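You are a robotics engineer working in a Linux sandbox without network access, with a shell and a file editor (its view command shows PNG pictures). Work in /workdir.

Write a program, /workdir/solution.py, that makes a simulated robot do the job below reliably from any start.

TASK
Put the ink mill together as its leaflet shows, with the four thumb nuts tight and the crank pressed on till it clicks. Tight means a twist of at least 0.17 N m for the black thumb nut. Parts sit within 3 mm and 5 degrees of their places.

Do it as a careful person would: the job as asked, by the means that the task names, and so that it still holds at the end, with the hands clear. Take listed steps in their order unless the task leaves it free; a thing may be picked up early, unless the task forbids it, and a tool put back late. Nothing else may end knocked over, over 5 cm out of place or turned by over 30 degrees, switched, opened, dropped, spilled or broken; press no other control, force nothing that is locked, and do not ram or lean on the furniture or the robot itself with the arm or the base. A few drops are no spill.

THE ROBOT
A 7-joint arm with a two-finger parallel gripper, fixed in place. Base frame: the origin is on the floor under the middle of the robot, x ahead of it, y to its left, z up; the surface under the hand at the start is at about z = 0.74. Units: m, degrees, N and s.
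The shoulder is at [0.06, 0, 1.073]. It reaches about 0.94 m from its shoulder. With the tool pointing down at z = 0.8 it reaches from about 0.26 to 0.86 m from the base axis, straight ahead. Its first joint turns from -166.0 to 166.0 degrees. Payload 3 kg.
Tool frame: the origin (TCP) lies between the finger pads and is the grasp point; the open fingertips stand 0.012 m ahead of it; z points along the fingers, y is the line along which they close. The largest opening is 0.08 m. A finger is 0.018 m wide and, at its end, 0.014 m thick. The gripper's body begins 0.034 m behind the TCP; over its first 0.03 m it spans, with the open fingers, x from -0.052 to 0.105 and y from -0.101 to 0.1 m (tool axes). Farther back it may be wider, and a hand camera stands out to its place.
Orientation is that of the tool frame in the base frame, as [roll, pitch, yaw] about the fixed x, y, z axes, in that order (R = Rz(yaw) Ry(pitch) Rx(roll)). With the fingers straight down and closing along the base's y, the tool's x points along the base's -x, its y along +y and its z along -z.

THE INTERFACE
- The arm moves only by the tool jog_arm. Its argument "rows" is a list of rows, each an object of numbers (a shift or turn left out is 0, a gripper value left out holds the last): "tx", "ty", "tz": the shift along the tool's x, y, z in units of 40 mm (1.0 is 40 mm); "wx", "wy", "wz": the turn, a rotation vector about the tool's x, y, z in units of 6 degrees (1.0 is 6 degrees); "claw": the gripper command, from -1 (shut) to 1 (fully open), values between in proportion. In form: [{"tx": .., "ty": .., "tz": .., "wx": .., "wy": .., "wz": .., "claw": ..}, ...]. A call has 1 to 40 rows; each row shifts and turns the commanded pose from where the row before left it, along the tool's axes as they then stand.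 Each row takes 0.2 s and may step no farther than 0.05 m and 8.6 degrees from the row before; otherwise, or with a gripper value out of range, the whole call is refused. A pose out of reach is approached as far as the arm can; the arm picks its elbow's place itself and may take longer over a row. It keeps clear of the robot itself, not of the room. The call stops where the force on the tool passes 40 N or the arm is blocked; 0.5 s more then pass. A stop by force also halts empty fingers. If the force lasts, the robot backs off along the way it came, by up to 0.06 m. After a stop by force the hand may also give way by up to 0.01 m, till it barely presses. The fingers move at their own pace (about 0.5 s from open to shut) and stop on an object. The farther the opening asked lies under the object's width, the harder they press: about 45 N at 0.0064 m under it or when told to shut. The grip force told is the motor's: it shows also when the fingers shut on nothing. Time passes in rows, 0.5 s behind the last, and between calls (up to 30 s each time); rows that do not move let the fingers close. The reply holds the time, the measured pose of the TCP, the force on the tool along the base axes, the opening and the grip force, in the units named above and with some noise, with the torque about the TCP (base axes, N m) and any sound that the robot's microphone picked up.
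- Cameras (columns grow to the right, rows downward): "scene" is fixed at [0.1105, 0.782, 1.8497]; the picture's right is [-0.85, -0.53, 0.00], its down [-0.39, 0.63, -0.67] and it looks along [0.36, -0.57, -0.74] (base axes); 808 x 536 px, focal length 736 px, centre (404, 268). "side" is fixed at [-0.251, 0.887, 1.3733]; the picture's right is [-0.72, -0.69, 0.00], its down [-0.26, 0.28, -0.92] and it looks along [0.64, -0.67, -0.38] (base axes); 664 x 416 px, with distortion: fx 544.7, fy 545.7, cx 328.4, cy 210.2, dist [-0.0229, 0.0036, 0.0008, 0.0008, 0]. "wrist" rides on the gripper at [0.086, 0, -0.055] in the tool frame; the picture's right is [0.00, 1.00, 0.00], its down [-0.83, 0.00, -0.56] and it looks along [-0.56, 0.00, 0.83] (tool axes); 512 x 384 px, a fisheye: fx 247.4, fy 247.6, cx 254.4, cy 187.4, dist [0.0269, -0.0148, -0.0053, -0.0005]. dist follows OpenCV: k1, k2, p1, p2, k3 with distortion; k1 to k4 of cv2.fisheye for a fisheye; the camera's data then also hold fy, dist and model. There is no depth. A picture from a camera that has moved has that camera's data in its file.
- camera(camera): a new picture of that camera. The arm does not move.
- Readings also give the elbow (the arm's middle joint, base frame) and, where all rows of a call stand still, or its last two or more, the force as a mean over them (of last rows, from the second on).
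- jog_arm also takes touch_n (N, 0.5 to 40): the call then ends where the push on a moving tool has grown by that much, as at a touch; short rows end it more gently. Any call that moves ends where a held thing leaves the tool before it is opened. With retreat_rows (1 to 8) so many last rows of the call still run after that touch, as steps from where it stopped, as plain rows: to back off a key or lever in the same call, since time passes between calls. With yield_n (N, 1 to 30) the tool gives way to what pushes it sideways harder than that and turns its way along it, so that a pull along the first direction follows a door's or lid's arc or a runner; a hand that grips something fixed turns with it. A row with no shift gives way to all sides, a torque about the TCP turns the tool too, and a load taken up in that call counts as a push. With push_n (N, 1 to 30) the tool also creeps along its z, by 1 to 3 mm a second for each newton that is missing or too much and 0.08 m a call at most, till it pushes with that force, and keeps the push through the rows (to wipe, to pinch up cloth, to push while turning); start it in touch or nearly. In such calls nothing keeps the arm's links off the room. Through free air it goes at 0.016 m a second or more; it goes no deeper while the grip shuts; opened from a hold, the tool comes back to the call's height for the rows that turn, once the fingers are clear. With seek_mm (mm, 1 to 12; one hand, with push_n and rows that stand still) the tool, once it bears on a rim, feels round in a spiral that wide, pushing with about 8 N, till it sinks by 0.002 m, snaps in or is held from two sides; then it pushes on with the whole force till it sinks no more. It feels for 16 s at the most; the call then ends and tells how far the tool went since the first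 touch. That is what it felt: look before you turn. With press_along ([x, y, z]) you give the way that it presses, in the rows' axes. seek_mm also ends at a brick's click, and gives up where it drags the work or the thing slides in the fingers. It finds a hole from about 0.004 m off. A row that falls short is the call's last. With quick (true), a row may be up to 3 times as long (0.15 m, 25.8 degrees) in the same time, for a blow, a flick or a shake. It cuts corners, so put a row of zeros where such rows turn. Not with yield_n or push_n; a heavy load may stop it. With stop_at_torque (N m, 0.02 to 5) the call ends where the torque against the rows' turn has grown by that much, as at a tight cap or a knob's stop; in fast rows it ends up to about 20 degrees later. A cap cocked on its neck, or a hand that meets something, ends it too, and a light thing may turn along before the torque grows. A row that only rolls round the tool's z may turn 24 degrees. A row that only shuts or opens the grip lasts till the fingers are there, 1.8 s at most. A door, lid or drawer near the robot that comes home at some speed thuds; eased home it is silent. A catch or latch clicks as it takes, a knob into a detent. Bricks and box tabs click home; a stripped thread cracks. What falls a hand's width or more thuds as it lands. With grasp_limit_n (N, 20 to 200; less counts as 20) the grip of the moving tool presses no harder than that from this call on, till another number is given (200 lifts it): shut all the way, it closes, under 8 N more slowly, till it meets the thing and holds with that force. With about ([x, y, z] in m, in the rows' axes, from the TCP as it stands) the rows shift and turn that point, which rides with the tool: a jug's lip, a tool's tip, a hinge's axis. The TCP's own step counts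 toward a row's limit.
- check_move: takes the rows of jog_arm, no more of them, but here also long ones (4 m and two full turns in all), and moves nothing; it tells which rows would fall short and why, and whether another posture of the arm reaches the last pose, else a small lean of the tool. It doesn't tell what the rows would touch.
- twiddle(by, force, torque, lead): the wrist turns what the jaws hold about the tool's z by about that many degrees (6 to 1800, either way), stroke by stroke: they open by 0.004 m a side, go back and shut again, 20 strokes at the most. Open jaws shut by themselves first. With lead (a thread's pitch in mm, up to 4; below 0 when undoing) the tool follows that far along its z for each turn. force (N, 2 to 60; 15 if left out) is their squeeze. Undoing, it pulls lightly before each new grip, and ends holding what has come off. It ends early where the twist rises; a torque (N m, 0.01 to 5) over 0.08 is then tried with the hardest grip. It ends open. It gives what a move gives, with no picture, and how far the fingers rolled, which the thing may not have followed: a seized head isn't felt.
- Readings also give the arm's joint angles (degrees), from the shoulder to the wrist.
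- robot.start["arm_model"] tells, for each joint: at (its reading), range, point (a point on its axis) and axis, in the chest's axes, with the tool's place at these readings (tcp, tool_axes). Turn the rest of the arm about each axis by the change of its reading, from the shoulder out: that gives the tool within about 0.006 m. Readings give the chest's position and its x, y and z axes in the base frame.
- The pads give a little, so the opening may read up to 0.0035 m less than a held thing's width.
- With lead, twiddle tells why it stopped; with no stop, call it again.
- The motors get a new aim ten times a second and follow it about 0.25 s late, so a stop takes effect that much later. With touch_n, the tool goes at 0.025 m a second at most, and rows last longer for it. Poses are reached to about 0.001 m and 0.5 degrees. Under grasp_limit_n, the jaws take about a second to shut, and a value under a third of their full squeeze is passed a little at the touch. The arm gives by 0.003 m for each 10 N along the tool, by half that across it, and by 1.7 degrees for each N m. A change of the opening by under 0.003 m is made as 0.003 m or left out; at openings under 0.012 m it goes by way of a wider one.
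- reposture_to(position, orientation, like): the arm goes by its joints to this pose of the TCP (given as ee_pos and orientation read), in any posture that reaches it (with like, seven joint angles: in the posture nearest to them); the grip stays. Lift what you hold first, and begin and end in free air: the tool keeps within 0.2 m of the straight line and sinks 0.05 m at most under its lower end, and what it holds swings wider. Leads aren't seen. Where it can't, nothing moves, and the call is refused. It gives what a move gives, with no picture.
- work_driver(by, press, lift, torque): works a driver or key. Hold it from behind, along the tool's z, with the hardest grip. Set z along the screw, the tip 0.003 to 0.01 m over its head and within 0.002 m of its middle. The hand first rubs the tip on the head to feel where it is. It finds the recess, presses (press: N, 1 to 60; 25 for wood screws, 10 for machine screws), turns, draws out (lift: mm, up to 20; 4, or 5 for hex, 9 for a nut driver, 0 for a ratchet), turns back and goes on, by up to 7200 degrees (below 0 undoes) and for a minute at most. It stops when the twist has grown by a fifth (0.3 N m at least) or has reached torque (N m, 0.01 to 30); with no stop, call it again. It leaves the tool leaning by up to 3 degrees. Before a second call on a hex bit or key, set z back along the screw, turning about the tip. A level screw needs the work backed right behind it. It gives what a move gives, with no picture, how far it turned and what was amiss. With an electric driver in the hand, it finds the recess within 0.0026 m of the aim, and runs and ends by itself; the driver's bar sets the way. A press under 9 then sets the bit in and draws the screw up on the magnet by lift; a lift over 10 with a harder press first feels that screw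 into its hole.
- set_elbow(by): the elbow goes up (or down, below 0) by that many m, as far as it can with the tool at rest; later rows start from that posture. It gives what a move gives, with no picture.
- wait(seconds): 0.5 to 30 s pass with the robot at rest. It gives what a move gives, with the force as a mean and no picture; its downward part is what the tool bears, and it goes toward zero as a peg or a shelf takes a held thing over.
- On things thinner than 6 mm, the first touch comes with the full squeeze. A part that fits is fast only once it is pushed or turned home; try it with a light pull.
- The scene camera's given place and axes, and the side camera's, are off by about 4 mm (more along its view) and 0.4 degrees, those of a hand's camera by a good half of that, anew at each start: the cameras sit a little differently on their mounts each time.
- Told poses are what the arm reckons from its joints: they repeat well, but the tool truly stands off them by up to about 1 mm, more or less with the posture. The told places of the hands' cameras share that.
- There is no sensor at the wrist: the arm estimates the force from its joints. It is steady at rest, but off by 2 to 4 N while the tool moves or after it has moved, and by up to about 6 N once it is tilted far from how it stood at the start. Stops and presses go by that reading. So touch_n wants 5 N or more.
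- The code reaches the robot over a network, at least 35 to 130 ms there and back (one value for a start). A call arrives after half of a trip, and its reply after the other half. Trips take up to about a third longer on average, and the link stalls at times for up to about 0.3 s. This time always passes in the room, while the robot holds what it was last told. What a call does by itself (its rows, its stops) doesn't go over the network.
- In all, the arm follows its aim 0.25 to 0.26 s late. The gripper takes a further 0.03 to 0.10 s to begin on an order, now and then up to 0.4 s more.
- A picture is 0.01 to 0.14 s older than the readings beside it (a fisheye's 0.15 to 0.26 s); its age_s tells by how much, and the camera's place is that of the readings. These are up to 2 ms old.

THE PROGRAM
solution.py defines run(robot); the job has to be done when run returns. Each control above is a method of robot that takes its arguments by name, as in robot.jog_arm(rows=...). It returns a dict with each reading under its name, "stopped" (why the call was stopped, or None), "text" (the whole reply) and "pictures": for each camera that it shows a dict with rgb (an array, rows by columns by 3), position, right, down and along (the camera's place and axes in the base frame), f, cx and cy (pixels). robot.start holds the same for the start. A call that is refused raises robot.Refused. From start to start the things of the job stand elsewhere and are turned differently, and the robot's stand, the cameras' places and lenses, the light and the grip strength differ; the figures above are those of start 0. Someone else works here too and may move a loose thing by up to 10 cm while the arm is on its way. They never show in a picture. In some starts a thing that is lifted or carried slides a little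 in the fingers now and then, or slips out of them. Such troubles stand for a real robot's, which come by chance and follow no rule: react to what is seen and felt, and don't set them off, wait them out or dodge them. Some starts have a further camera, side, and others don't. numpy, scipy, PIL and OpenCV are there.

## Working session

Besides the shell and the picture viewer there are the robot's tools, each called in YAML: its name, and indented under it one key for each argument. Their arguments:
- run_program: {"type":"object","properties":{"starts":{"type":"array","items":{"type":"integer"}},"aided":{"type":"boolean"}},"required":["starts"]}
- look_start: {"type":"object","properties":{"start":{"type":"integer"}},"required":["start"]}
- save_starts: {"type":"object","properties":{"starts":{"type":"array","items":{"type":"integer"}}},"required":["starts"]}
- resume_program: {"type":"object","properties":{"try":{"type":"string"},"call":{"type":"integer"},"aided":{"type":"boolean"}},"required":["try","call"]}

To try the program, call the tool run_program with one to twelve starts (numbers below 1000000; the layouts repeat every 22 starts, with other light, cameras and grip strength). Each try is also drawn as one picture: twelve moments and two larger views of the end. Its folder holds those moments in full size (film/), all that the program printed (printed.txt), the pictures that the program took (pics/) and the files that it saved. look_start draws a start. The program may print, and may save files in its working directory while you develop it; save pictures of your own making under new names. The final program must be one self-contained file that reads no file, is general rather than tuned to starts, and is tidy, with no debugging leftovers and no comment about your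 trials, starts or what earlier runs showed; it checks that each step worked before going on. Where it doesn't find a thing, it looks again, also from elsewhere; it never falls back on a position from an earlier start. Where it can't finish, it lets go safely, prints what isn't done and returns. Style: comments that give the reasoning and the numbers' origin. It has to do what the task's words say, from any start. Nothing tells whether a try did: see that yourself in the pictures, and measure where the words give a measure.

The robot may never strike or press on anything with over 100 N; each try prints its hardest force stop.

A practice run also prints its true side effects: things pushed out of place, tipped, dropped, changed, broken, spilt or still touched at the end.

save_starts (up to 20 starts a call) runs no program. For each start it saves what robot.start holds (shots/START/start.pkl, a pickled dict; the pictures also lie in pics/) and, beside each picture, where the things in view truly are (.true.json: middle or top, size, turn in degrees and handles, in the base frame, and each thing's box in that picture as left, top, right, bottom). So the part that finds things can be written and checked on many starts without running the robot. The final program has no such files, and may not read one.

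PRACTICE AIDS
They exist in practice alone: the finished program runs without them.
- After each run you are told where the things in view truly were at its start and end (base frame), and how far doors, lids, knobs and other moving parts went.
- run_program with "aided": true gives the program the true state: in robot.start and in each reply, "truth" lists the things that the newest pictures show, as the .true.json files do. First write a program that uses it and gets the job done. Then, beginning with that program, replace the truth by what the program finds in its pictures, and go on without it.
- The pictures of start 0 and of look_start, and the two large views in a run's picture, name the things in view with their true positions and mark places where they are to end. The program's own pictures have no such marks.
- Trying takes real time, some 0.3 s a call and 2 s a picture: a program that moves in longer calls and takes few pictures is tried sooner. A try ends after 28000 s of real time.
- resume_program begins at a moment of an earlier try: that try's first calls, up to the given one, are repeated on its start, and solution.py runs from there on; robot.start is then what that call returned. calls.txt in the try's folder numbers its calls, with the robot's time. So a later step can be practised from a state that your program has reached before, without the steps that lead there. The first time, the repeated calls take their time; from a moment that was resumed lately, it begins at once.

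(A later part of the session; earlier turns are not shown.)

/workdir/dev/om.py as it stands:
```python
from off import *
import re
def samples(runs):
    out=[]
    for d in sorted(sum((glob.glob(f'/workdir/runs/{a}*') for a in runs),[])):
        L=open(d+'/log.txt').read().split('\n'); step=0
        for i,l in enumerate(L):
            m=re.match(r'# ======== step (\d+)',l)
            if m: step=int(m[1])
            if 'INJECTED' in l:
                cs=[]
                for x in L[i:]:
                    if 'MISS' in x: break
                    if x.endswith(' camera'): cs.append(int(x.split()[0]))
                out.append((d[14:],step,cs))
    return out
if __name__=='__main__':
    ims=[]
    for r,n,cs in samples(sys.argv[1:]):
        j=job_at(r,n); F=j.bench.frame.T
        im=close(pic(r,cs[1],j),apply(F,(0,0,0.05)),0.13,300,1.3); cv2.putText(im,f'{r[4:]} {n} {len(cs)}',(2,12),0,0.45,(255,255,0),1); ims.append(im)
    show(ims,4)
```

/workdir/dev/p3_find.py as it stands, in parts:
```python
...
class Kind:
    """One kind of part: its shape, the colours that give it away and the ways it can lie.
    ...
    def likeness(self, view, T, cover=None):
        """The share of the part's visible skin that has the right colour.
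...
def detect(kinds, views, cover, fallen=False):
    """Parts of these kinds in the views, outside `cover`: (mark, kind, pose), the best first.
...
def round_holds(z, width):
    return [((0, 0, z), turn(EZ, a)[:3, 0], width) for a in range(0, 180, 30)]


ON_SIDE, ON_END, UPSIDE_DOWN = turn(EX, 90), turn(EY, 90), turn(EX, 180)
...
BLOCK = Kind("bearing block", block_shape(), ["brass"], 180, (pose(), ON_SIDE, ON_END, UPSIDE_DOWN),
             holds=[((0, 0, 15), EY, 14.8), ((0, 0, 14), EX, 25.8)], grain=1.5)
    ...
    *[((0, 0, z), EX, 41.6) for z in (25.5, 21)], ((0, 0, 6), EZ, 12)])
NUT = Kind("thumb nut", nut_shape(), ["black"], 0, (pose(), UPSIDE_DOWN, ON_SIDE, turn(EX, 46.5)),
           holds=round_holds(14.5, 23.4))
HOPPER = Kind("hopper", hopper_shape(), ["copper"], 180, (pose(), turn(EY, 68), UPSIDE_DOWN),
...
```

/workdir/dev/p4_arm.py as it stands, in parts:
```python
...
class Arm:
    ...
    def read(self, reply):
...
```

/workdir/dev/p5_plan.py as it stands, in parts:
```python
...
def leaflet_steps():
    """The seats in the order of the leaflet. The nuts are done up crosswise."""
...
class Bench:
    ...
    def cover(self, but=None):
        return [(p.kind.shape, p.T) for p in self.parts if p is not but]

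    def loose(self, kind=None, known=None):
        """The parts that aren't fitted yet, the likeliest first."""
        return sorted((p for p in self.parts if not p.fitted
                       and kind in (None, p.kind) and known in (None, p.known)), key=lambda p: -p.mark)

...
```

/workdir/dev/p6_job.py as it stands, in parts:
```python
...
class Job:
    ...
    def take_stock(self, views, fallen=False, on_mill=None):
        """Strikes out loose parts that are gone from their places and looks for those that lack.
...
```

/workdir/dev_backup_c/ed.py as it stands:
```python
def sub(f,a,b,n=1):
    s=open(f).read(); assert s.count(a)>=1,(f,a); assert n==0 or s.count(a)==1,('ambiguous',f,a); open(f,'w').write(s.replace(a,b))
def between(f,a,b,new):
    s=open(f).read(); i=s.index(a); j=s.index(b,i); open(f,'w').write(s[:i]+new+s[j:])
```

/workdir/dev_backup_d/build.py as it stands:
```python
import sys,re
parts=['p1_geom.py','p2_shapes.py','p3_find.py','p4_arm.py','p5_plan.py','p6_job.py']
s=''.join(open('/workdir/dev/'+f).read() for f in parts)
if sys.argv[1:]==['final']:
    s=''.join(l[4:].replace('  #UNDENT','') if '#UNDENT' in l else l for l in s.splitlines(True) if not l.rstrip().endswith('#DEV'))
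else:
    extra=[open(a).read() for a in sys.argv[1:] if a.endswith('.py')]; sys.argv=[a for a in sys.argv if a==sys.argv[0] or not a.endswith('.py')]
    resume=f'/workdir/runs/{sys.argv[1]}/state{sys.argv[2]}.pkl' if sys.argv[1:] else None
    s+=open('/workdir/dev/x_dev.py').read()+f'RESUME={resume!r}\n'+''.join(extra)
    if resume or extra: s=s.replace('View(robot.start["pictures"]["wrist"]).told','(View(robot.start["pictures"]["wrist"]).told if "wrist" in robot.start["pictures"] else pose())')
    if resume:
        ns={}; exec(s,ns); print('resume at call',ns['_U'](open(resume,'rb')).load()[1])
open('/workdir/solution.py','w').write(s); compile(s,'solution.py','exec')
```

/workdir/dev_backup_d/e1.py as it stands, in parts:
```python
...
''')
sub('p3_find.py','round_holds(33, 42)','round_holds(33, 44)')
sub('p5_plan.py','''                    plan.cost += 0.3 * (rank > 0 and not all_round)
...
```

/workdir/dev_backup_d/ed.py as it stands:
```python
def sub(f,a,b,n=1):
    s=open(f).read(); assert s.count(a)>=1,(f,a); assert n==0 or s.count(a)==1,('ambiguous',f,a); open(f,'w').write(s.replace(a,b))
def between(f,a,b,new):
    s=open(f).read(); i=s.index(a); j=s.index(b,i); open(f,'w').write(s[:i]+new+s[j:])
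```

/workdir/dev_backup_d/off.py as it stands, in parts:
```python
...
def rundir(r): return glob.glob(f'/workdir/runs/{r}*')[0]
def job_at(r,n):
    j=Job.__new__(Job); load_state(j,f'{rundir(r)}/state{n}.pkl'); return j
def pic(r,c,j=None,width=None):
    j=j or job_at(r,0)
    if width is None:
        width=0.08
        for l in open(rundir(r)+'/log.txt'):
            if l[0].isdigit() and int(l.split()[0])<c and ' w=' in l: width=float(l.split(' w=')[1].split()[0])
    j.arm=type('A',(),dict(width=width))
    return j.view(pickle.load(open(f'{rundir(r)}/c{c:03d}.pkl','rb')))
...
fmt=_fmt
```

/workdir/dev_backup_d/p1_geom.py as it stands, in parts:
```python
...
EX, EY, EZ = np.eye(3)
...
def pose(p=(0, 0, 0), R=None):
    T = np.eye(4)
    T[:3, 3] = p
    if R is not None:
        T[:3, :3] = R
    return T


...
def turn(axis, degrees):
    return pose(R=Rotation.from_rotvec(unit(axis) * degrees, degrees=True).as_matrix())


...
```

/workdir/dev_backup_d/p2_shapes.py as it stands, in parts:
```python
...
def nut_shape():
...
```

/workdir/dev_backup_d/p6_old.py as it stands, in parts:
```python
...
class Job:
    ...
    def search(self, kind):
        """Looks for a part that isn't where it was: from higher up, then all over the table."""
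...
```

View /workdir/pics/a.png

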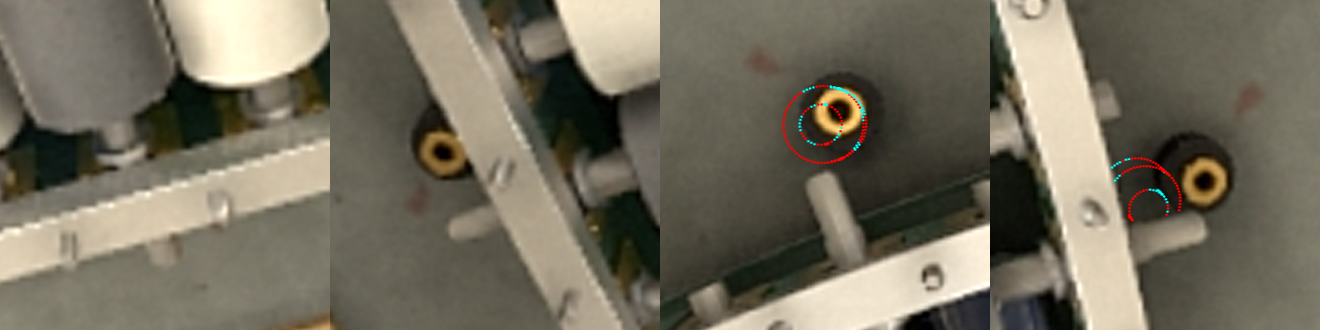

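```bash
cd /workdir/dev && python - <<'E'
from ed import *
sub('p3_find.py','''NUT = Kind("thumb nut", nut_shape(), ["black"], 0, (pose(), UPSIDE_DOWN, ON_SIDE, turn(EX, 46.5)),
           holds=round_holds(14.5, 23.4))''','''NUT = Kind("thumb nut", nut_shape(), ["black", "brass"], 0,
           (pose(), UPSIDE_DOWN, ON_SIDE, turn(EX, 46.5)), holds=round_holds(14.5, 23.4))''')
E
cat > t.py <<'E'
from om import *
ims=[]; S=leaflet_steps(); print(NUT.seeds)
for r,n,cs in samples(['027_start65','027_start62']):
    j=job_at(r,n); b=j.bench; F=b.frame.T; kind=S[n].kind
    vs=[pic(r,c,j) for c in cs[:4]]
    p=min(b.loose(kind),key=lambda p:np.mean([kind.likeness(v,p.T) for v in vs])); b.parts.remove(p)
    t=time.time(); print(r,n,kind.name); j.take_stock(vs,True,kind); print('   ',fmt(time.time()-t))
for r in ('026_start54','026_start59','026_start61'):
    j=job_at(r,0); b=j.bench
    L=open(rundir(r)+'/log.txt').read().split('======== step 0')[0].split('\n')
    cs=[int(l.split()[0]) for l in L if l.strip().endswith(' camera')][-10:]
    vs=[pic(r,c,j) for c in cs]; t=time.time()
    print(r,[(k.name[:3],fmt(m)) for m,k,T in detect([NUT,BLOCK],vs,b.cover()[:2])],time.time()-t)
E
time python t.py 2>&1 | cut -c1-350
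```

```text
{'black': (array([-0.  ,  0.  ,  0.01]), np.float64(0.000372)), 'brass': (array([-0., -0.,  0.]), np.float64(8.4e-05))}
027_start62 12 thumb nut
# found thumb nut 0.215 [0.0318 -0.334 0.0163] 180
# found thumb nut 0.789 [-0.0661 -0.0544 0.0868] 2.79
    13.4
027_start65 12 thumb nut
# found thumb nut 0.407 [-0.00627 -0.0985 0.016] 178
# found thumb nut 0.289 [-0.158 -0.0834 0.0117] 90
# found thumb nut 0.257 [-0.000177 -0.0926 0.0317] 170
# found thumb nut 0.216 [0.0173 -0.0792 0.00435] 46.5
# found thumb nut 0.207 [0.0345 -0.0823 0.0117] 90
    10.3
027_start65 13 thumb nut
# found thumb nut 0.262 [-0.154 -0.0806 7.81e-06] 0
# found thumb nut 0.198 [-0.129 -0.114 0.0117] 90
# found thumb nut 0.872 [0.0666 0.0534 0.0862] 2.69
    12.3
026_start54 [('thu', '0.92'), ('thu', '0.907'), ('bea', '0.869'), ('thu', '0.86'), ('bea', '0.85'), ('bea', '0.812'), ('thu', '0.784'), ('bea', '0.784'), ('bea', '0.698'), ('bea', '0.676')] 4.66614842414856
026_start59 [('thu', '0.978'), ('thu', '0.951'), ('bea', '0.947'), ('thu', '0.923'), ('bea', '0.919'), ('thu', '0.907'), ('bea', '0.895'), ('bea', '0.879'), ('bea', '0.873'), ('bea', '0.799'), ('thu', '0.268'), ('bea', '0.237'), ('bea', '0.217'), ('thu', '0.216'), ('thu', '0.214'), ('thu', '0.212')] 5.1374781131744385
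026_start61 [('thu', '0.981'), ('thu', '0.981'), ('bea', '0.935'), ('thu', '0.932'), ('thu', '0.911'), ('bea', '0.892'), ('bea', '0.869'), ('bea', '0.84'), ('bea', '0.815'), ('bea', '0.788'), ('thu', '0.249'), ('bea', '0.203')] 4.588210821151733
real	0m51.293s
user	0m51.907s
sys	0m1.648s
```

```bash
cd /workdir/dev && sed -i 's/^FIRST=.*/FIRST=(1,1,7,10); SKIP=(); VIEWS=False/; /^TRIES=6/d' inj_mill.py && python build.py inj_mill.py && cat rep.py lg.py dr.py
```

```text
import sys,glob,re
for d in sorted(glob.glob(f'/workdir/runs/{sys.argv[1]}*'),key=lambda d:int(d.split('start')[1])):
    n='-'; o=[]; last=''; call=0; st=''
    for l in open(d+'/log.txt'):
        l=l.strip()
        if l[0].isdigit():
            call=l.split()[0]; last=l
            x=l.split('] ',4)[-1] if 'q=[' not in l else l.split('q=[')[1].split(']',1)[1]
            x=re.sub(r'stops so far: \d+, the hardest at \d+ N|mean force: \[.*?\]|the tool went since the first touch: \[.*?\]|; the commanded pose.*','',x).strip(' /')
            if 'camera' in l or 'set_elbow' in l or not x or 'changed by as much as was asked' in x and 'sound' not in x or 'torque grew' in x and 'sound' not in x or x.startswith('stopped in row 5: it sank') and 'sound' not in x: continue
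            o.append(f'{n}/{call}: {x[:150]}')
        elif '====' in l: n=l.split()[3]
        elif re.search('TROUBLE|MISS|gone|SLID|PROUD|clicks|pulled',l) or l.startswith('# found') and n!='-' and float(re.search(r' ([\d.]+) \[',l)[1])>0.33: o.append(f'{n}/{call} {l[2:130]}')
        elif l.startswith('# take') and (float(l.split('skew')[1].split()[0])>1 or float(l.split()[2])>4) : o.append(f'{n}/{call} {l[2:130]}')
        elif l.startswith('# studied') and not ('guard' in l and float(l.split()[3])>0.6): o.append(f'{n}/{call} {l[2:130]}')
        elif l.startswith('# in hand') and float(l.split()[4])<0.6: o.append(f'{n}/{call} {l[2:130]}')
        elif l.startswith('# seated') and float(l.split()[2])<0.6 : o.append(f'{n}/{call} {l[2:130]}')
        elif l.startswith('# calibrated'): st+=' cal'+l.split()[-1]
        elif l.startswith('# twists'):
            w,m=map(float,l.split()[2:4])
            if w>0: idle=m
            else: st+=' %s:%.2f'%(n,m-idle)
    t=re.search(r't=([\d.]+)',last)
    print('==',d.split('/')[-1],'step',n,'calls',call,'t',t and t[1],st,open(d+'/printed.txt').read()[-300:].strip())
    if len(sys.argv)>2: o=[x for x in o if x.split('/')[0]!='-' and int(x.split('/')[0])>=int(sys.argv[2])]
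    if 1:
        for x in o[:14]: print('  ',x)
        if len(o)>14: print('   ...',len(o))
import sys,glob,re
d=glob.glob(f'/workdir/runs/{sys.argv[1]}')[0]; a,b=int(sys.argv[2]),int(sys.argv[3]); c=0
for l in open(d+'/log.txt'):
    if l[0].isdigit(): c=int(l.split()[0])
    if a<=c<=b and not l.startswith('# picture') and not l.endswith('camera\n'):
        l=re.sub(r'jog_arm |stops so far: \d+, the hardest at \d+ N|mean force: \[.*?\]|; the commanded pose.*| t=[\d.]+| e=[\d.]+'+('' if 'q' in sys.argv else r'| q=\[.*?\]'),'',l.rstrip())
        if '#' not in sys.argv or l[0]=='#': print(l.replace(', ',' ').replace('the force on the tool changed by as much as was asked','touch')[:230])
from off import *
import re
for d in sorted(sum((glob.glob(f'/workdir/runs/{a}_start*') for a in sys.argv[1:]),[])):
    if not os.path.exists(d+'/state0.pkl'): continue
    try: F=job_at(d[14:],0).bench.frame.T
    except Exception as e: print(d,e); continue
    L=open(d+'/log.txt').read().split('\n'); step=0
    for i,l in enumerate(L):
        m=re.match(r'# ======== step (\d+)',l)
        if m: step=int(m[1])
        if 'MISS it slipped' in l or 'MISS it fell' in l:
            prev=[x for x in L[i-6:i] if ' p=' in x][-1]; p=np.array(re.search(r'p=\[(.*?)\]',prev)[1].replace(',',' ').split(),float)
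            f=[x[2:70] for x in L[i:i+14] if x.startswith('# found') and float(re.search(r' ([\d.]+) \[',x)[1])>0.45][:1]
            print(d[14:],step,prev.split()[0],(apply(inv(F),p)*1000).round(),*f)
```

run_program:
  starts: [54,56,57,60,62,65]

```text
start 54: the program ran to its end; ended at 1228 s after 366 calls; force stops 0; side effects: none; picture: runs/028_start54/film.png
truly, at the start (base frame, m): blue catch dish middle [0.381, 0.287, 0.748], turned -178.0 degrees; brass bearing block middle [0.517, 0.361, 0.751], turned 105.0 degrees; brass bearing block middle [0.31, 0.836, 0.751], turned -62.0 degrees; brass bearing block middle [0.264, 0.553, 0.751], turned -25.0 degrees; brass bearing block middle [0.32, 0.495, 0.751], turned 125.0 degrees; brass bearing block middle [0.292, 0.372, 0.751], turned -58.0 degrees; brass bearing block middle [0.162, 0.711, 0.751], turned -58.0 degrees; white roller middle [0.62, 0.391, 0.764], turned -124.0 degrees; white roller middle [0.691, 0.493, 0.764], turned -124.0 degrees; grey drive roller middle [0.66, 0.435, 0.764], turned 55.0 degrees; cap bar middle [0.294, 0.642, 0.751], turned -46.0 degrees; cap bar middle [0.12, 0.802, 0.751], turned 150.0 degrees; copper hopper middle [0.489, 0.697, 0.758], turned -44.0 degrees; red gear guard middle [0.83, 0.411, 0.777], turned -24.0 degrees; black thumb nut middle [0.18, 0.647, 0.748], turned 26.0 degrees; black thumb nut middle [0.348, 0.744, 0.748], turned -131.0 degrees
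truly, at the end (base frame, m): blue catch dish middle [0.46, 0.501, 0.76], turned 135.0 degrees; brass bearing block middle [0.474, 0.593, 0.797], turned 134.0 degrees; brass bearing block middle [0.422, 0.54, 0.797], turned 135.0 degrees; brass bearing block middle [0.55, 0.516, 0.797], turned -45.0 degrees; brass bearing block middle [0.498, 0.463, 0.797], turned 135.0 degrees; brass bearing block middle [0.524, 0.49, 0.797], turned 135.0 degrees; brass bearing block middle [0.448, 0.566, 0.797], turned -45.0 degrees; white roller middle [0.508, 0.559, 0.802], turned -136.0 degrees; white roller middle [0.454, 0.507, 0.802], turned -135.0 degrees; grey drive roller middle [0.486, 0.527, 0.802], turned 45.0 degrees; cap bar middle [0.525, 0.49, 0.819], turned -45.0 degrees; cap bar middle [0.398, 0.615, 0.747], turned 53.0 degrees; copper hopper middle [0.489, 0.697, 0.758], turned -44.0 degrees; red gear guard middle [0.83, 0.411, 0.777], turned -24.0 degrees; black thumb nut middle [0.18, 0.647, 0.748], turned 26.0 degrees; black thumb nut middle [0.348, 0.744, 0.748], turned -131.0 degrees
FAILED 11 cap bar: the hand can't get at it

start 56: the program ran to its end; ended at 3063 s after 1104 calls; force stops 0; side effects: none; picture: runs/028_start56/film.png
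truly, at the start (base frame, m): blue catch dish middle [0.851, -0.298, 0.748], turned -120.0 degrees; brass bearing block middle [0.638, -0.022, 0.751], turned -80.0 degrees; brass bearing block middle [0.428, 0.364, 0.751], turned 128.0 degrees; brass bearing block middle [0.465, 0.235, 0.751], turned -59.0 degrees; brass bearing block middle [0.829, -0.085, 0.751], turned -147.0 degrees; brass bearing block middle [0.586, 0.32, 0.751], turned -85.0 degrees; brass bearing block middle [0.651, 0.217, 0.751], turned 10.0 degrees; white roller middle [0.634, -0.128, 0.764], turned 172.0 degrees; white roller middle [0.756, -0.145, 0.764], turned 172.0 degrees; grey drive roller middle [0.691, -0.144, 0.764], turned -9.0 degrees; cap bar middle [0.494, 0.131, 0.751], turned -94.0 degrees; cap bar middle [0.642, 0.48, 0.751], turned -55.0 degrees; copper hopper middle [0.709, 0.284, 0.758], turned -86.0 degrees; red gear guard middle [0.618, -0.299, 0.777], turned -95.0 degrees; black thumb nut middle [0.408, 0.185, 0.748], turned 89.0 degrees; black thumb nut middle [0.736, 0.399, 0.748], turned 69.0 degrees
truly, at the end (base frame, m): blue catch dish middle [0.63, 0.08, 0.76], turned -90.0 degrees; brass bearing block middle [0.63, 0.026, 0.797], turned 90.0 degrees; brass bearing block middle [0.681, 0.087, 0.763], turned 95.0 degrees; brass bearing block middle [0.704, 0.135, 0.797], turned -90.0 degrees; brass bearing block middle [0.667, 0.135, 0.797], turned -90.0 degrees; brass bearing block middle [0.704, 0.026, 0.797], turned -90.0 degrees; brass bearing block middle [0.667, 0.026, 0.797], turned -90.0 degrees; white roller middle [0.634, -0.128, 0.764], turned 172.0 degrees; white roller middle [0.756, -0.145, 0.764], turned 172.0 degrees; grey drive roller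 middle [0.691, -0.144, 0.764], turned -9.0 degrees; cap bar middle [0.494, 0.131, 0.751], turned -94.0 degrees; cap bar middle [0.642, 0.48, 0.751], turned -55.0 degrees; copper hopper middle [0.709, 0.284, 0.758], turned -86.0 degrees; red gear guard middle [0.618, -0.299, 0.777], turned -95.0 degrees; black thumb nut middle [0.408, 0.185, 0.748], turned 89.0 degrees; black thumb nut middle [0.736, 0.399, 0.748], turned 69.0 degrees
FAILED 5 bearing block: none is to be seen

start 57: the program ran to its end; ended at 2230 s after 576 calls; force stops 0; side effects: none; picture: runs/028_start57/film.png
truly, at the start (base frame, m): blue catch dish middle [0.546, -0.34, 0.748], turned 140.0 degrees; brass bearing block middle [0.506, -0.231, 0.751], turned -7.0 degrees; brass bearing block middle [0.705, 0.161, 0.751], turned 39.0 degrees; brass bearing block middle [0.589, 0.021, 0.751], turned -141.0 degrees; brass bearing block middle [0.575, 0.255, 0.751], turned -35.0 degrees; brass bearing block middle [0.416, 0.233, 0.751], turned -173.0 degrees; brass bearing block middle [0.793, -0.173, 0.751], turned 116.0 degrees; white roller middle [0.668, -0.333, 0.764], turned -167.0 degrees; white roller middle [0.789, -0.305, 0.764], turned -167.0 degrees; grey drive roller middle [0.727, -0.327, 0.764], turned 12.0 degrees; cap bar middle [0.661, 0.065, 0.751], turned -179.0 degrees; cap bar middle [0.457, 0.084, 0.751], turned -99.0 degrees; copper hopper middle [0.783, 0.094, 0.758], turned -86.0 degrees; red gear guard middle [0.797, -0.485, 0.777], turned -123.0 degrees; black thumb nut middle [0.799, -0.074, 0.748], turned -94.0 degrees; black thumb nut middle [0.473, -0.021, 0.748], turned 142.0 degrees
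truly, at the end (base frame, m): blue catch dish middle [0.63, -0.121, 0.76], turned -90.0 degrees; brass bearing block middle [0.63, -0.066, 0.797], turned -90.0 degrees; brass bearing block middle [0.704, -0.174, 0.797], turned 90.0 degrees; brass bearing block middle [0.704, -0.066, 0.797], turned -90.0 degrees; brass bearing block middle [0.667, -0.174, 0.797], turned -90.0 degrees; brass bearing block middle [0.63, -0.174, 0.797], turned 90.0 degrees; brass bearing block middle [0.667, -0.066, 0.797], turned 90.0 degrees; white roller middle [0.704, -0.112, 0.802], turned -180.0 degrees; white roller middle [0.63, -0.113, 0.802], turned 180.0 degrees; grey drive roller middle [0.667, -0.119, 0.802], turned 0.0 degrees; cap bar middle [0.668, -0.168, 0.82], turned -95.0 degrees; cap bar middle [0.471, -0.25, 0.751], turned -72.0 degrees; copper hopper middle [0.783, 0.094, 0.758], turned -86.0 degrees; red gear guard middle [0.797, -0.485, 0.777], turned -123.0 degrees; black thumb nut middle [0.799, -0.074, 0.748], turned -94.0 degrees; black thumb nut middle [0.473, -0.021, 0.748], turned 142.0 degrees
FAILED 11 cap bar: the hand can't get at it

start 60: the program ran to its end; ended at 1954 s after 947 calls; force stops 0; side effects: none; picture: runs/028_start60/film.png
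truly, at the start (base frame, m): blue catch dish middle [0.047, -0.54, 0.748], turned 174.0 degrees; brass bearing block middle [0.404, -0.688, 0.751], turned -93.0 degrees; brass bearing block middle [0.391, -0.399, 0.751], turned -147.0 degrees; brass bearing block middle [0.701, -0.231, 0.751], turned 134.0 degrees; brass bearing block middle [0.38, -0.247, 0.751], turned -18.0 degrees; brass bearing block middle [0.586, -0.299, 0.751], turned 175.0 degrees; brass bearing block middle [0.556, -0.338, 0.751], turned 72.0 degrees; white roller middle [0.208, -0.665, 0.764], turned 141.0 degrees; white roller middle [0.303, -0.744, 0.764], turned 141.0 degrees; grey drive roller middle [0.248, -0.709, 0.764], turned -40.0 degrees; cap bar middle [0.272, -0.401, 0.751], turned -3.0 degrees; cap bar middle [0.565, -0.396, 0.751], turned -50.0 degrees; copper hopper middle [0.705, -0.463, 0.758], turned -101.0 degrees; red gear guard middle [0.147, -0.838, 0.777], turned -138.0 degrees; black thumb nut middle [0.436, -0.214, 0.748], turned 22.0 degrees; black thumb nut middle [0.483, -0.128, 0.748], turned 139.0 degrees
truly, at the end (base frame, m): blue catch dish middle [0.359, -0.53, 0.76], turned 45.0 degrees; brass bearing block middle [0.425, -0.518, 0.797], turned -135.0 degrees; brass bearing block middle [0.375, -0.621, 0.797], turned -135.0 degrees; brass bearing block middle [0.399, -0.492, 0.797], turned 45.0 degrees; brass bearing block middle [0.348, -0.595, 0.797], turned -135.0 degrees; brass bearing block middle [0.451, -0.545, 0.797], turned -135.0 degrees; brass bearing block middle [0.322, -0.569, 0.797], turned 45.0 degrees; white roller middle [0.418, -0.579, 0.802], turned 135.0 degrees; white roller middle [0.365, -0.526, 0.802], turned -45.0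 degrees; grey drive roller middle [0.387, -0.556, 0.802], turned -45.0 degrees; cap bar middle [0.348, -0.595, 0.819], turned 45.0 degrees; cap bar middle [0.425, -0.519, 0.819], turned -136.0 degrees; copper hopper middle [0.705, -0.463, 0.758], turned -101.0 degrees; red gear guard middle [0.147, -0.838, 0.777], turned -138.0 degrees; black thumb nut middle [0.395, -0.641, 0.829], turned -110.0 degrees; black thumb nut middle [0.477, -0.654, 0.748], turned 146.0 degrees
FAILED 15 thumb nut: the hand can't get at it

start 62: the program ran to its end; ended at 326 s after 130 calls; force stops 0; side effects: none; picture: runs/028_start62/film.png
truly, at the start (base frame, m): blue catch dish middle [0.628, -0.673, 0.748], turned -45.0 degrees; brass bearing block middle [0.62, 0.053, 0.751], turned -46.0 degrees; brass bearing block middle [0.648, 0.106, 0.751], turned -48.0 degrees; brass bearing block middle [0.843, 0.124, 0.751], turned 110.0 degrees; brass bearing block middle [0.365, -0.098, 0.751], turned 67.0 degrees; brass bearing block middle [0.671, -0.002, 0.751], turned 168.0 degrees; brass bearing block middle [0.571, 0.176, 0.751], turned 23.0 degrees; white roller middle [0.601, -0.395, 0.764], turned 159.0 degrees; white roller middle [0.717, -0.44, 0.764], turned 159.0 degrees; grey drive roller middle [0.654, -0.424, 0.764], turned -22.0 degrees; cap bar middle [0.445, -0.306, 0.751], turned 126.0 degrees; cap bar middle [0.569, -0.018, 0.751], turned -176.0 degrees; copper hopper middle [0.741, -0.015, 0.758], turned -89.0 degrees; red gear guard middle [0.74, -0.549, 0.777], turned -96.0 degrees; black thumb nut middle [0.629, -0.072, 0.748], turned 149.0 degrees; black thumb nut middle [0.402, -0.027, 0.748], turned 35.0 degrees
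truly, at the end (base frame, m): blue catch dish middle [0.667, -0.726, 0.748], turned -43.0 degrees; brass bearing block middle [0.62, 0.053, 0.751], turned -46.0 degrees; brass bearing block middle [0.648, 0.106, 0.751], turned -48.0 degrees; brass bearing block middle [0.843, 0.124, 0.751], turned 110.0 degrees; brass bearing block middle [0.365, -0.098, 0.751], turned 67.0 degrees; brass bearing block middle [0.671, -0.002, 0.751], turned 168.0 degrees; brass bearing block middle [0.571, 0.176, 0.751], turned 23.0 degrees; white roller middle [0.601, -0.395, 0.764], turned 159.0 degrees; white roller middle [0.717, -0.44, 0.764], turned 159.0 degrees; grey drive roller middle [0.654, -0.424, 0.764], turned -22.0 degrees; cap bar middle [0.445, -0.306, 0.751], turned 126.0 degrees; cap bar middle [0.569, -0.018, 0.751], turned -176.0 degrees; copper hopper middle [0.741, -0.015, 0.758], turned -89.0 degrees; red gear guard middle [0.74, -0.549, 0.777], turned -96.0 degrees; black thumb nut middle [0.629, -0.072, 0.748], turned 149.0 degrees; black thumb nut middle [0.402, -0.027, 0.748], turned 35.0 degrees
FAILED 0 dish: the hand can't get at it

start 65: the program ran to its end; ended at 3541 s after 1163 calls; force stops 0; side effects: none; picture: runs/028_start65/film.png
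truly, at the start (base frame, m): blue catch dish middle [0.419, -0.277, 0.748], turned -112.0 degrees; brass bearing block middle [0.848, 0.081, 0.751], turned 57.0 degrees; brass bearing block middle [0.786, -0.292, 0.751], turned 160.0 degrees; brass bearing block middle [0.69, 0.153, 0.751], turned -169.0 degrees; brass bearing block middle [0.517, -0.076, 0.751], turned 14.0 degrees; brass bearing block middle [0.424, 0.066, 0.751], turned -131.0 degrees; brass bearing block middle [0.563, -0.049, 0.751], turned 67.0 degrees; white roller middle [0.631, -0.421, 0.764], turned -179.0 degrees; white roller middle [0.755, -0.419, 0.764], turned -179.0 degrees; grey drive roller middle [0.691, -0.428, 0.764], turned 0.0 degrees; cap bar middle [0.496, -0.176, 0.751], turned 94.0 degrees; cap bar middle [0.658, -0.012, 0.751], turned -44.0 degrees; copper hopper middle [0.788, 0.002, 0.758], turned -90.0 degrees; red gear guard middle [0.701, -0.605, 0.777], turned -65.0 degrees; black thumb nut middle [0.652, 0.162, 0.748], turned 177.0 degrees; black thumb nut middle [0.543, -0.226, 0.748], turned -101.0 degrees
truly, at the end (base frame, m): blue catch dish middle [0.63, -0.22, 0.76], turned -89.0 degrees; brass bearing block middle [0.704, -0.166, 0.797], turned 90.0 degrees; brass bearing block middle [0.63, -0.274, 0.797], turned 90.0 degrees; brass bearing block middle [0.45, -0.4, 0.751], turned -90.0 degrees; brass bearing block middle [0.704, -0.274, 0.797], turned -90.0 degrees; brass bearing block middle [0.667, -0.274, 0.797], turned -89.0 degrees; brass bearing block middle [0.667, -0.166, 0.797], turned -90.0 degrees; white roller middle [0.631, -0.421, 0.764], turned -179.0 degrees; white roller middle [0.755, -0.419, 0.764], turned -179.0 degrees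; grey drive roller middle [0.691, -0.428, 0.764], turned 0.0 degrees; cap bar middle [0.496, -0.176, 0.751], turned 94.0 degrees; cap bar middle [0.658, -0.012, 0.751], turned -44.0 degrees; copper hopper middle [0.788, 0.002, 0.758], turned -90.0 degrees; red gear guard middle [0.701, -0.605, 0.777], turned -65.0 degrees; black thumb nut middle [0.652, 0.162, 0.748], turned 177.0 degrees; black thumb nut middle [0.543, -0.226, 0.748], turned -101.0 degrees
FAILED 5 bearing block: none is to be seen
```

```bash
cd /workdir/dev && python lg.py 028_start62 20 60 '#' | cut -c1-170 | head -50; echo; python lg.py 026_start62 20 60 '#' | grep -v "^# found" | cut -c1-170 | head -30
```

```text
# edges ([0.39 0] [-0.42 8.33e-17] [-1.11e-16 -0.565])
# found thumb nut 0.978 [-0.0377 0.147 -0.000104] 0
# found thumb nut 0.968 [-0.181 0.0699 -6.04e-05] 0
# found thumb nut 0.924 [-0.348 0.247 -0.000213] 0
# found cap bar 0.915 [-0.0981 0.202 -0.000153] 0
# found bearing block 0.914 [0.00329 0.218 -0.000154] 0
# found thumb nut 0.901 [-0.266 0.194 -0.000164] 0
# found cap bar 0.875 [-0.221 -0.0857 5.41e-05] 0
# found white roller 0.848 [-0.0688 -0.182 0.0238] 0
# found guard 0.846 [0.073 -0.329 0.000271] 0
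# found bearing block 0.825 [-0.0967 0.395 -0.0003] 0
# found bearing block 0.804 [-0.0197 0.325 -0.000239] 0
# found bearing block 0.797 [-0.302 0.122 -0.000113] 0
# found hopper 0.793 [0.0729 0.202 7.45e-05] 0
# found bearing block 0.791 [-0.0472 0.273 -0.000201] 0
# found white roller 0.777 [0.047 -0.227 0.0239] 0
# found drive roller 0.723 [-0.0133 -0.203 0.0239] 0
# found crank 0.708 [-0.202 -0.177 0.00665] 0
# found dish 0.689 [-0.0381 -0.452 0.000353] 0
# found bearing block 0.626 [0.172 0.342 -0.000232] 0
# found drive roller 0.339 [-0.0732 0.66 0.0232] 0
# found hopper 0.335 [0.104 0.597 -0.000433] 0
# found thumb nut 0.299 [0.0691 -0.175 0.000178] 0
# found drive roller 0.275 [-0.0612 -0.237 0.0239] 0
# found crank 0.251 [-0.133 -0.187 0.00688] 0
# found drive roller 0.216 [0.123 0.51 0.0233] 0
# found drive roller 0.205 [-0.0115 0.149 0.0237] 0
# ======== step 0 call 23 cpu 23.5
# INJECT from 10
# ======== step 0 call 23 cpu 23.5
# survey 10.1 0
# close look dish 0.173 [-5.7 1.3 -0.0 | 0.0 -0.0 2.0]
# MISS it isn't where it was
# found dish 0.83 [0.000317 -0.505 0.000398] 0
# identify ((0.642 0) (0.629 0))
# studied dish 0.642 0 [-2.71e-11 1.75e-10 1]
# TROUBLE it isn't where it was
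# MISS the hand can't get at it
# found dish 0.828 [0.00162 -0.505 0.000397] 0
# identify ((0.638 0) (0.673 0))
# studied dish 0.673 0 [5.08e-11 2.72e-10 1]
# TROUBLE the hand can't get at it
# MISS the hand can't get at it
# found dish 0.777 [0.00217 -0.504 0.000397] 0
# identify ((0.719 0) (0.697 2))
# studied dish 0.719 0 [8.85e-12 -1.67e-10 1]
# TROUBLE the hand can't get at it
# MISS the hand can't get at it
# found dish 0.797 [0.00264 -0.505 0.000397] 0
# identify ((0.675 0) (0.718 0))

# ======== step 0 call 23 cpu 23.6
# survey 9.93 0
# close look dish 0.994 [-0.7 -1.3 0.0 | 0.0 0.0 0.9]
# take 7.15 False 0.054 0.068 [0.882 -49.8 0.763 3.75 -39.8 185] skew 1.78e-15 [-15.1 1.16e-09 18]
# gripped 0.0532 [-0.5 -0.4 -0.7 | -0.2 -0.0 0.2]
# in hand 0.0532 0.91 [0.6 -0.2 0.8 | -0.2 0.1 1.0]
# in hand 0.0532 0.893 [-0.1 -0.0 0.2 | 0.0 0.0 -0.0]
# identify ((0.585 0.48) (0.601 0.48) (0.649 0))
# studied dish 0.649 0 [2.71e-10 4.48e-10 1]
# close look dish 0.886 [1.1 -0.1 0.0 | 0.0 0.0 -0.5]
# take 0.303 True 0.054 0.068 [0.719 -49.9 0.761 0 -0 -25.4] skew 8.18e-16 [1.62e-08 5.28e-09 20.5]
# gripped 0.0532 [-0.1 0.0 -0.1 | -0.1 -0.1 -0.3]
# in hand 0.0532 0.869 [-0.2 -0.2 0.2 | -0.0 -0.6 -0.0]
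# in hand 0.0532 0.932 [0.4 -0.2 -0.7 | 0.0 -0.2 -0.3]
# frame 0.597 [-0.0 0.2 0.2 | 0.1 -0.1 0.4]
```

```bash
cd /workdir/dev && cat > inj.py <<'E'
import sys,glob,re
for d in sorted(glob.glob(f'/workdir/runs/{sys.argv[1]}*')):
    print('==',d[14:]); call=0; o=[]; n=-1
    for l in open(d+'/log.txt'):
        if l[0].isdigit(): call=l.split()[0]
        elif '====' in l: n=int(l.split()[3])
        elif n>=int(sys.argv[2]) and (re.search('INJECTED|DONE|FAILED|TROUBLE|studied|PROUD',l) or l.startswith('# found') and float(re.search(r' ([\d.]+) \[',l)[1])>0.4):
            if o or 'INJECTED' in l: o.append(f'{n}/{call} {l[2:100].strip()}')
    last=None; k=0
    for x in o[:int(sys.argv[3])]: print('  ',x)
E
python inj.py 028_start54 0 30; python inj.py 028_start57 0 40
```

```text
== 028_start54
   10/230 INJECTED drop cap bar [-0.392 -55.3 161]
   10/252 found cap bar 0.948 [0.000672 -0.0544 0.0672] 0.457
   10/256 studied cap bar 0.943 0.457 [1.01e-05 0.00797 1]
   10/256 TROUBLE it slipped out of the fingers
   10/257 DONE 10
   11/268 INJECTED drop cap bar [3.17 82.1 162]
   11/270 found cap bar 0.956 [-0.00312 0.134 0.00685] 90
   11/275 studied cap bar 0.806 90 [-3.58e-10 1 -2.93e-11]
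   11/275 TROUBLE it slipped out of the fingers
   11/277 found cap bar 0.938 [-0.00319 0.134 0.00685] 90
   11/281 studied cap bar 0.725 90 [-2.6e-10 1 1.1e-11]
   11/281 TROUBLE the hand can't get at it
   11/283 found cap bar 0.958 [-0.00322 0.134 0.00685] 90
   11/287 studied cap bar 0.774 90 [-3.86e-10 1 -2.08e-11]
   11/287 TROUBLE the hand can't get at it
   11/289 found cap bar 0.943 [-0.00314 0.134 0.00685] 90
   11/293 studied cap bar 0.802 90 [-1.33e-10 1 -9.69e-11]
   11/293 TROUBLE the hand can't get at it
   11/295 found cap bar 0.951 [-0.00265 0.135 0.00685] 90
   11/299 studied cap bar 0.727 90 [-3.5e-10 1 -3.58e-11]
   11/299 TROUBLE the hand can't get at it
   11/301 found cap bar 0.953 [-0.00316 0.135 0.00685] 90
   11/305 studied cap bar 0.787 90 [-4.28e-10 1 -1.13e-10]
   11/305 TROUBLE the hand can't get at it
   11/307 found cap bar 0.921 [-0.00353 0.134 0.00685] 90
   11/311 studied cap bar 0.807 90 [-3.61e-10 1 -1.41e-10]
   11/311 TROUBLE the hand can't get at it
   11/313 found cap bar 0.958 [-0.00323 0.134 0.00685] 90
   11/317 studied cap bar 0.819 90 [-2.61e-10 1 -9.14e-11]
   11/317 TROUBLE the hand can't get at it
== 028_start57
   10/202 INJECTED drop cap bar [-10.8 -28 161]
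   10/224 found cap bar 0.878 [-0.0121 -0.0424 0.077] 106
   10/229 studied cap bar 0.737 106 [0.00073 0.959 -0.283]
   10/229 TROUBLE it slipped out of the fingers
   10/252 TROUBLE it doesn't go in
   10/260 seated 0.873 2.42 (0.96 0.987) [0.0 1.1 2.4 | 0.6 -0.1 0.1] PROUD
   10/265 DONE 10
   11/271 studied cap bar 0.0181 2.11 [-0.0236 -0.0282 0.999]
   11/291 found cap bar 0.773 [-0.0146 -0.0413 0.0738] 41
   11/295 studied cap bar 0.599 41 [-0.00542 -0.656 0.755]
   11/295 TROUBLE the hand can't get at it
   11/302 TROUBLE the fingers don't get hold of it
   11/318 studied cap bar 0.597 43.6 [-0.0189 -0.69 0.724]
   11/325 TROUBLE the fingers don't get hold of it
   11/332 TROUBLE the fingers don't get hold of it
   11/339 studied cap bar 0.739 43.6 [-0.0189 -0.69 0.724]
   11/352 TROUBLE the fingers don't get hold of it
   11/360 TROUBLE the fingers don't get hold of it
   11/367 studied cap bar 0.529 43.6 [-0.0189 -0.69 0.724]
   11/377 TROUBLE it can't be made out
   11/384 studied cap bar 0.578 43.6 [-0.0189 -0.69 0.724]
   11/391 TROUBLE the fingers don't get hold of it
   11/398 studied cap bar 0.561 43.6 [-0.0189 -0.69 0.724]
   11/407 TROUBLE it can't be made out
   11/414 studied cap bar 0.578 43.6 [-0.0189 -0.69 0.724]
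   11/421 TROUBLE the fingers don't get hold of it
   11/427 studied cap bar 0.498 43.6 [-0.0189 -0.69 0.724]
   11/434 TROUBLE the fingers don't get hold of it
   11/459 found cap bar 0.554 [-0.0171 -0.034 0.0705] 30.9
   11/463 studied cap bar 0.587 46.8 [-0.00382 -0.729 0.685]
   11/463 TROUBLE it isn't where it was
   11/478 TROUBLE the fingers don't get hold of it
   11/485 studied cap bar 0.567 46.8 [-0.00382 -0.729 0.685]
   11/498 INJECTED drop cap bar [-43.4 54.9 159]
   11/520 found cap bar 0.809 [-0.017 -0.0365 0.088] 111
   11/524 studied cap bar 0.515 111 [0.0655 0.928 -0.366]
   11/524 TROUBLE it slipped out of the fingers
   11/546 found cap bar 0.793 [-0.0163 -0.0289 0.0916] 151
   11/550 studied cap bar 0.791 151 [-0.0693 0.479 -0.875]
   11/550 TROUBLE the hand can't get at it
```

```bash
cd /workdir/dev && python lg.py 028_start57 224 300 '#' | grep -v "^# frame\|found.* 0\.[0-3]" | cut -c1-150 | head -70; ls ../runs/028_start57/*.jpg | xargs -n1 basename | awk -F'[a-z]' '$2>=224 && $2<=300' | tr '\n' ' '
```

```text
# elbow 0.0321
# identify ((0.737 106) (0 106))
# studied cap bar 0.737 106 [0.00073 0.959 -0.283]
# TROUBLE it slipped out of the fingers
# survey 3.76 0
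# close look cap bar 0.954 [0.3 0.5 0.0 | -0.0 -0.0 -0.0]
# take 3.22 True 0.0416 0.056 [0.603 6.21 0.767 0.879 9.96 -5.04] skew 3.85e-16 [-4.67 6.8e-09 26.5]
# gripped 0.0409 [-1.0 -0.5 -0.1 | 0.2 -0.1 -0.0]
# or slid 0.81 0.83 [0.6 -0.4 -0.2 | -0.4 -1.1 -0.1]
# in hand 0.0409 0.81 [0.3 -0.3 -0.2 | -0.2 -0.1 -0.0]
# or slid 0.8 0.802 [-0.1 0.2 -0.2 | 0.2 0.4 0.3]
# in hand 0.0409 0.8 [-0.1 0.1 -0.1 | 0.1 0.1 0.2]
# felt 10.5 [2.1 -0.7 -10.3 | -0.1 0.3 0.0] [0.1 -1.6 2.5]
# sought 3.72 [1.7 -1.5 -3.5 | -0.2 -0.1 0.1] [1 -0.1 1.2]
# TROUBLE it doesn't go in
# in hand 0.0409 0.921 [-0.0 0.1 0.2 | -0.1 0.0 -0.2]
# felt 2.4 [1.9 -0.6 -2.1 | 0.3 0.0 0.0] [0.6 -1.6 0.3]
# sought 1.8 [1.6 0.2 -1.6 | 0.3 0.1 0.1] [1.2 -1.3 2.3]
# seated 0.873 2.42 (0.96 0.987) [0.0 1.1 2.4 | 0.6 -0.1 0.1] PROUD
# elbow 0.0396
# seated 0.765 1.91 (0.927 0.814) [0.1 1.5 1.9 | 2.9 0.1 -0.1]
# DONE 10
# ======== step 11 call 265 cpu 177
# MISS the hand can't get at it
# identify ((0.0174 2.11) (0.0181 2.11))
# studied cap bar 0.0181 2.11 [-0.0236 -0.0282 0.999]
# identify ((0.599 41) (0.224 41))
# studied cap bar 0.599 41 [-0.00542 -0.656 0.755]
# TROUBLE the hand can't get at it
# close look cap bar 0.681 [1.6 0.0 0.0 | 0.0 0.1 -0.1]
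# take 2.67 True 0.0416 0.056 [0.611 -13.8 0.836 -38.9 -9.19 103] skew 0.311 [-1.47 2.22e-13 27.8]
# gripped 0 [0.5 -0.5 -0.1 | -0.2 0.3 0.2]
s229study0.jpg s229study1.jpg s239near.jpg s244held.jpg s246held.jpg s254held.jpg s260in.jpg s265in.jpg s271study0.jpg s271study1.jpg s295study0.jpg s295study1.jpg s297near.jpg 
```

```bash
cd /workdir/dev && cat mont.py && python mont.py 028_start57 4 212,100,600,500,0.6 s229study0 s229study1 s254held s265in s271study0 s295study0 s295study1 s297near
```

```text
import sys,cv2,glob,numpy as np
run=glob.glob(f'/workdir/runs/{sys.argv[1]}*')[0]; cols=int(sys.argv[2]); ims=[]
crop=None
for n in sys.argv[3:]:
    if ',' in n: crop=[float(x) for x in n.split(',')]; continue
    im=cv2.imread(sorted(glob.glob(f'{run}/{n}*'))[0])
    if crop:
        x,y,w,h=map(int,crop[:4]); im=im[y:y+h,x:x+w]
        if len(crop)>4: im=cv2.resize(im,None,fx=crop[4],fy=crop[4],interpolation=cv2.INTER_AREA if crop[4]<1 else cv2.INTER_CUBIC)
    cv2.putText(im,n,(4,16),0,0.55,(0,255,255),1); ims.append(im)
while len(ims)%cols: ims.append(np.zeros_like(ims[0]))
cv2.imwrite('/workdir/pics/a.png',np.vstack([np.hstack(ims[i:i+cols]) for i in range(0,len(ims),cols)]))
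```

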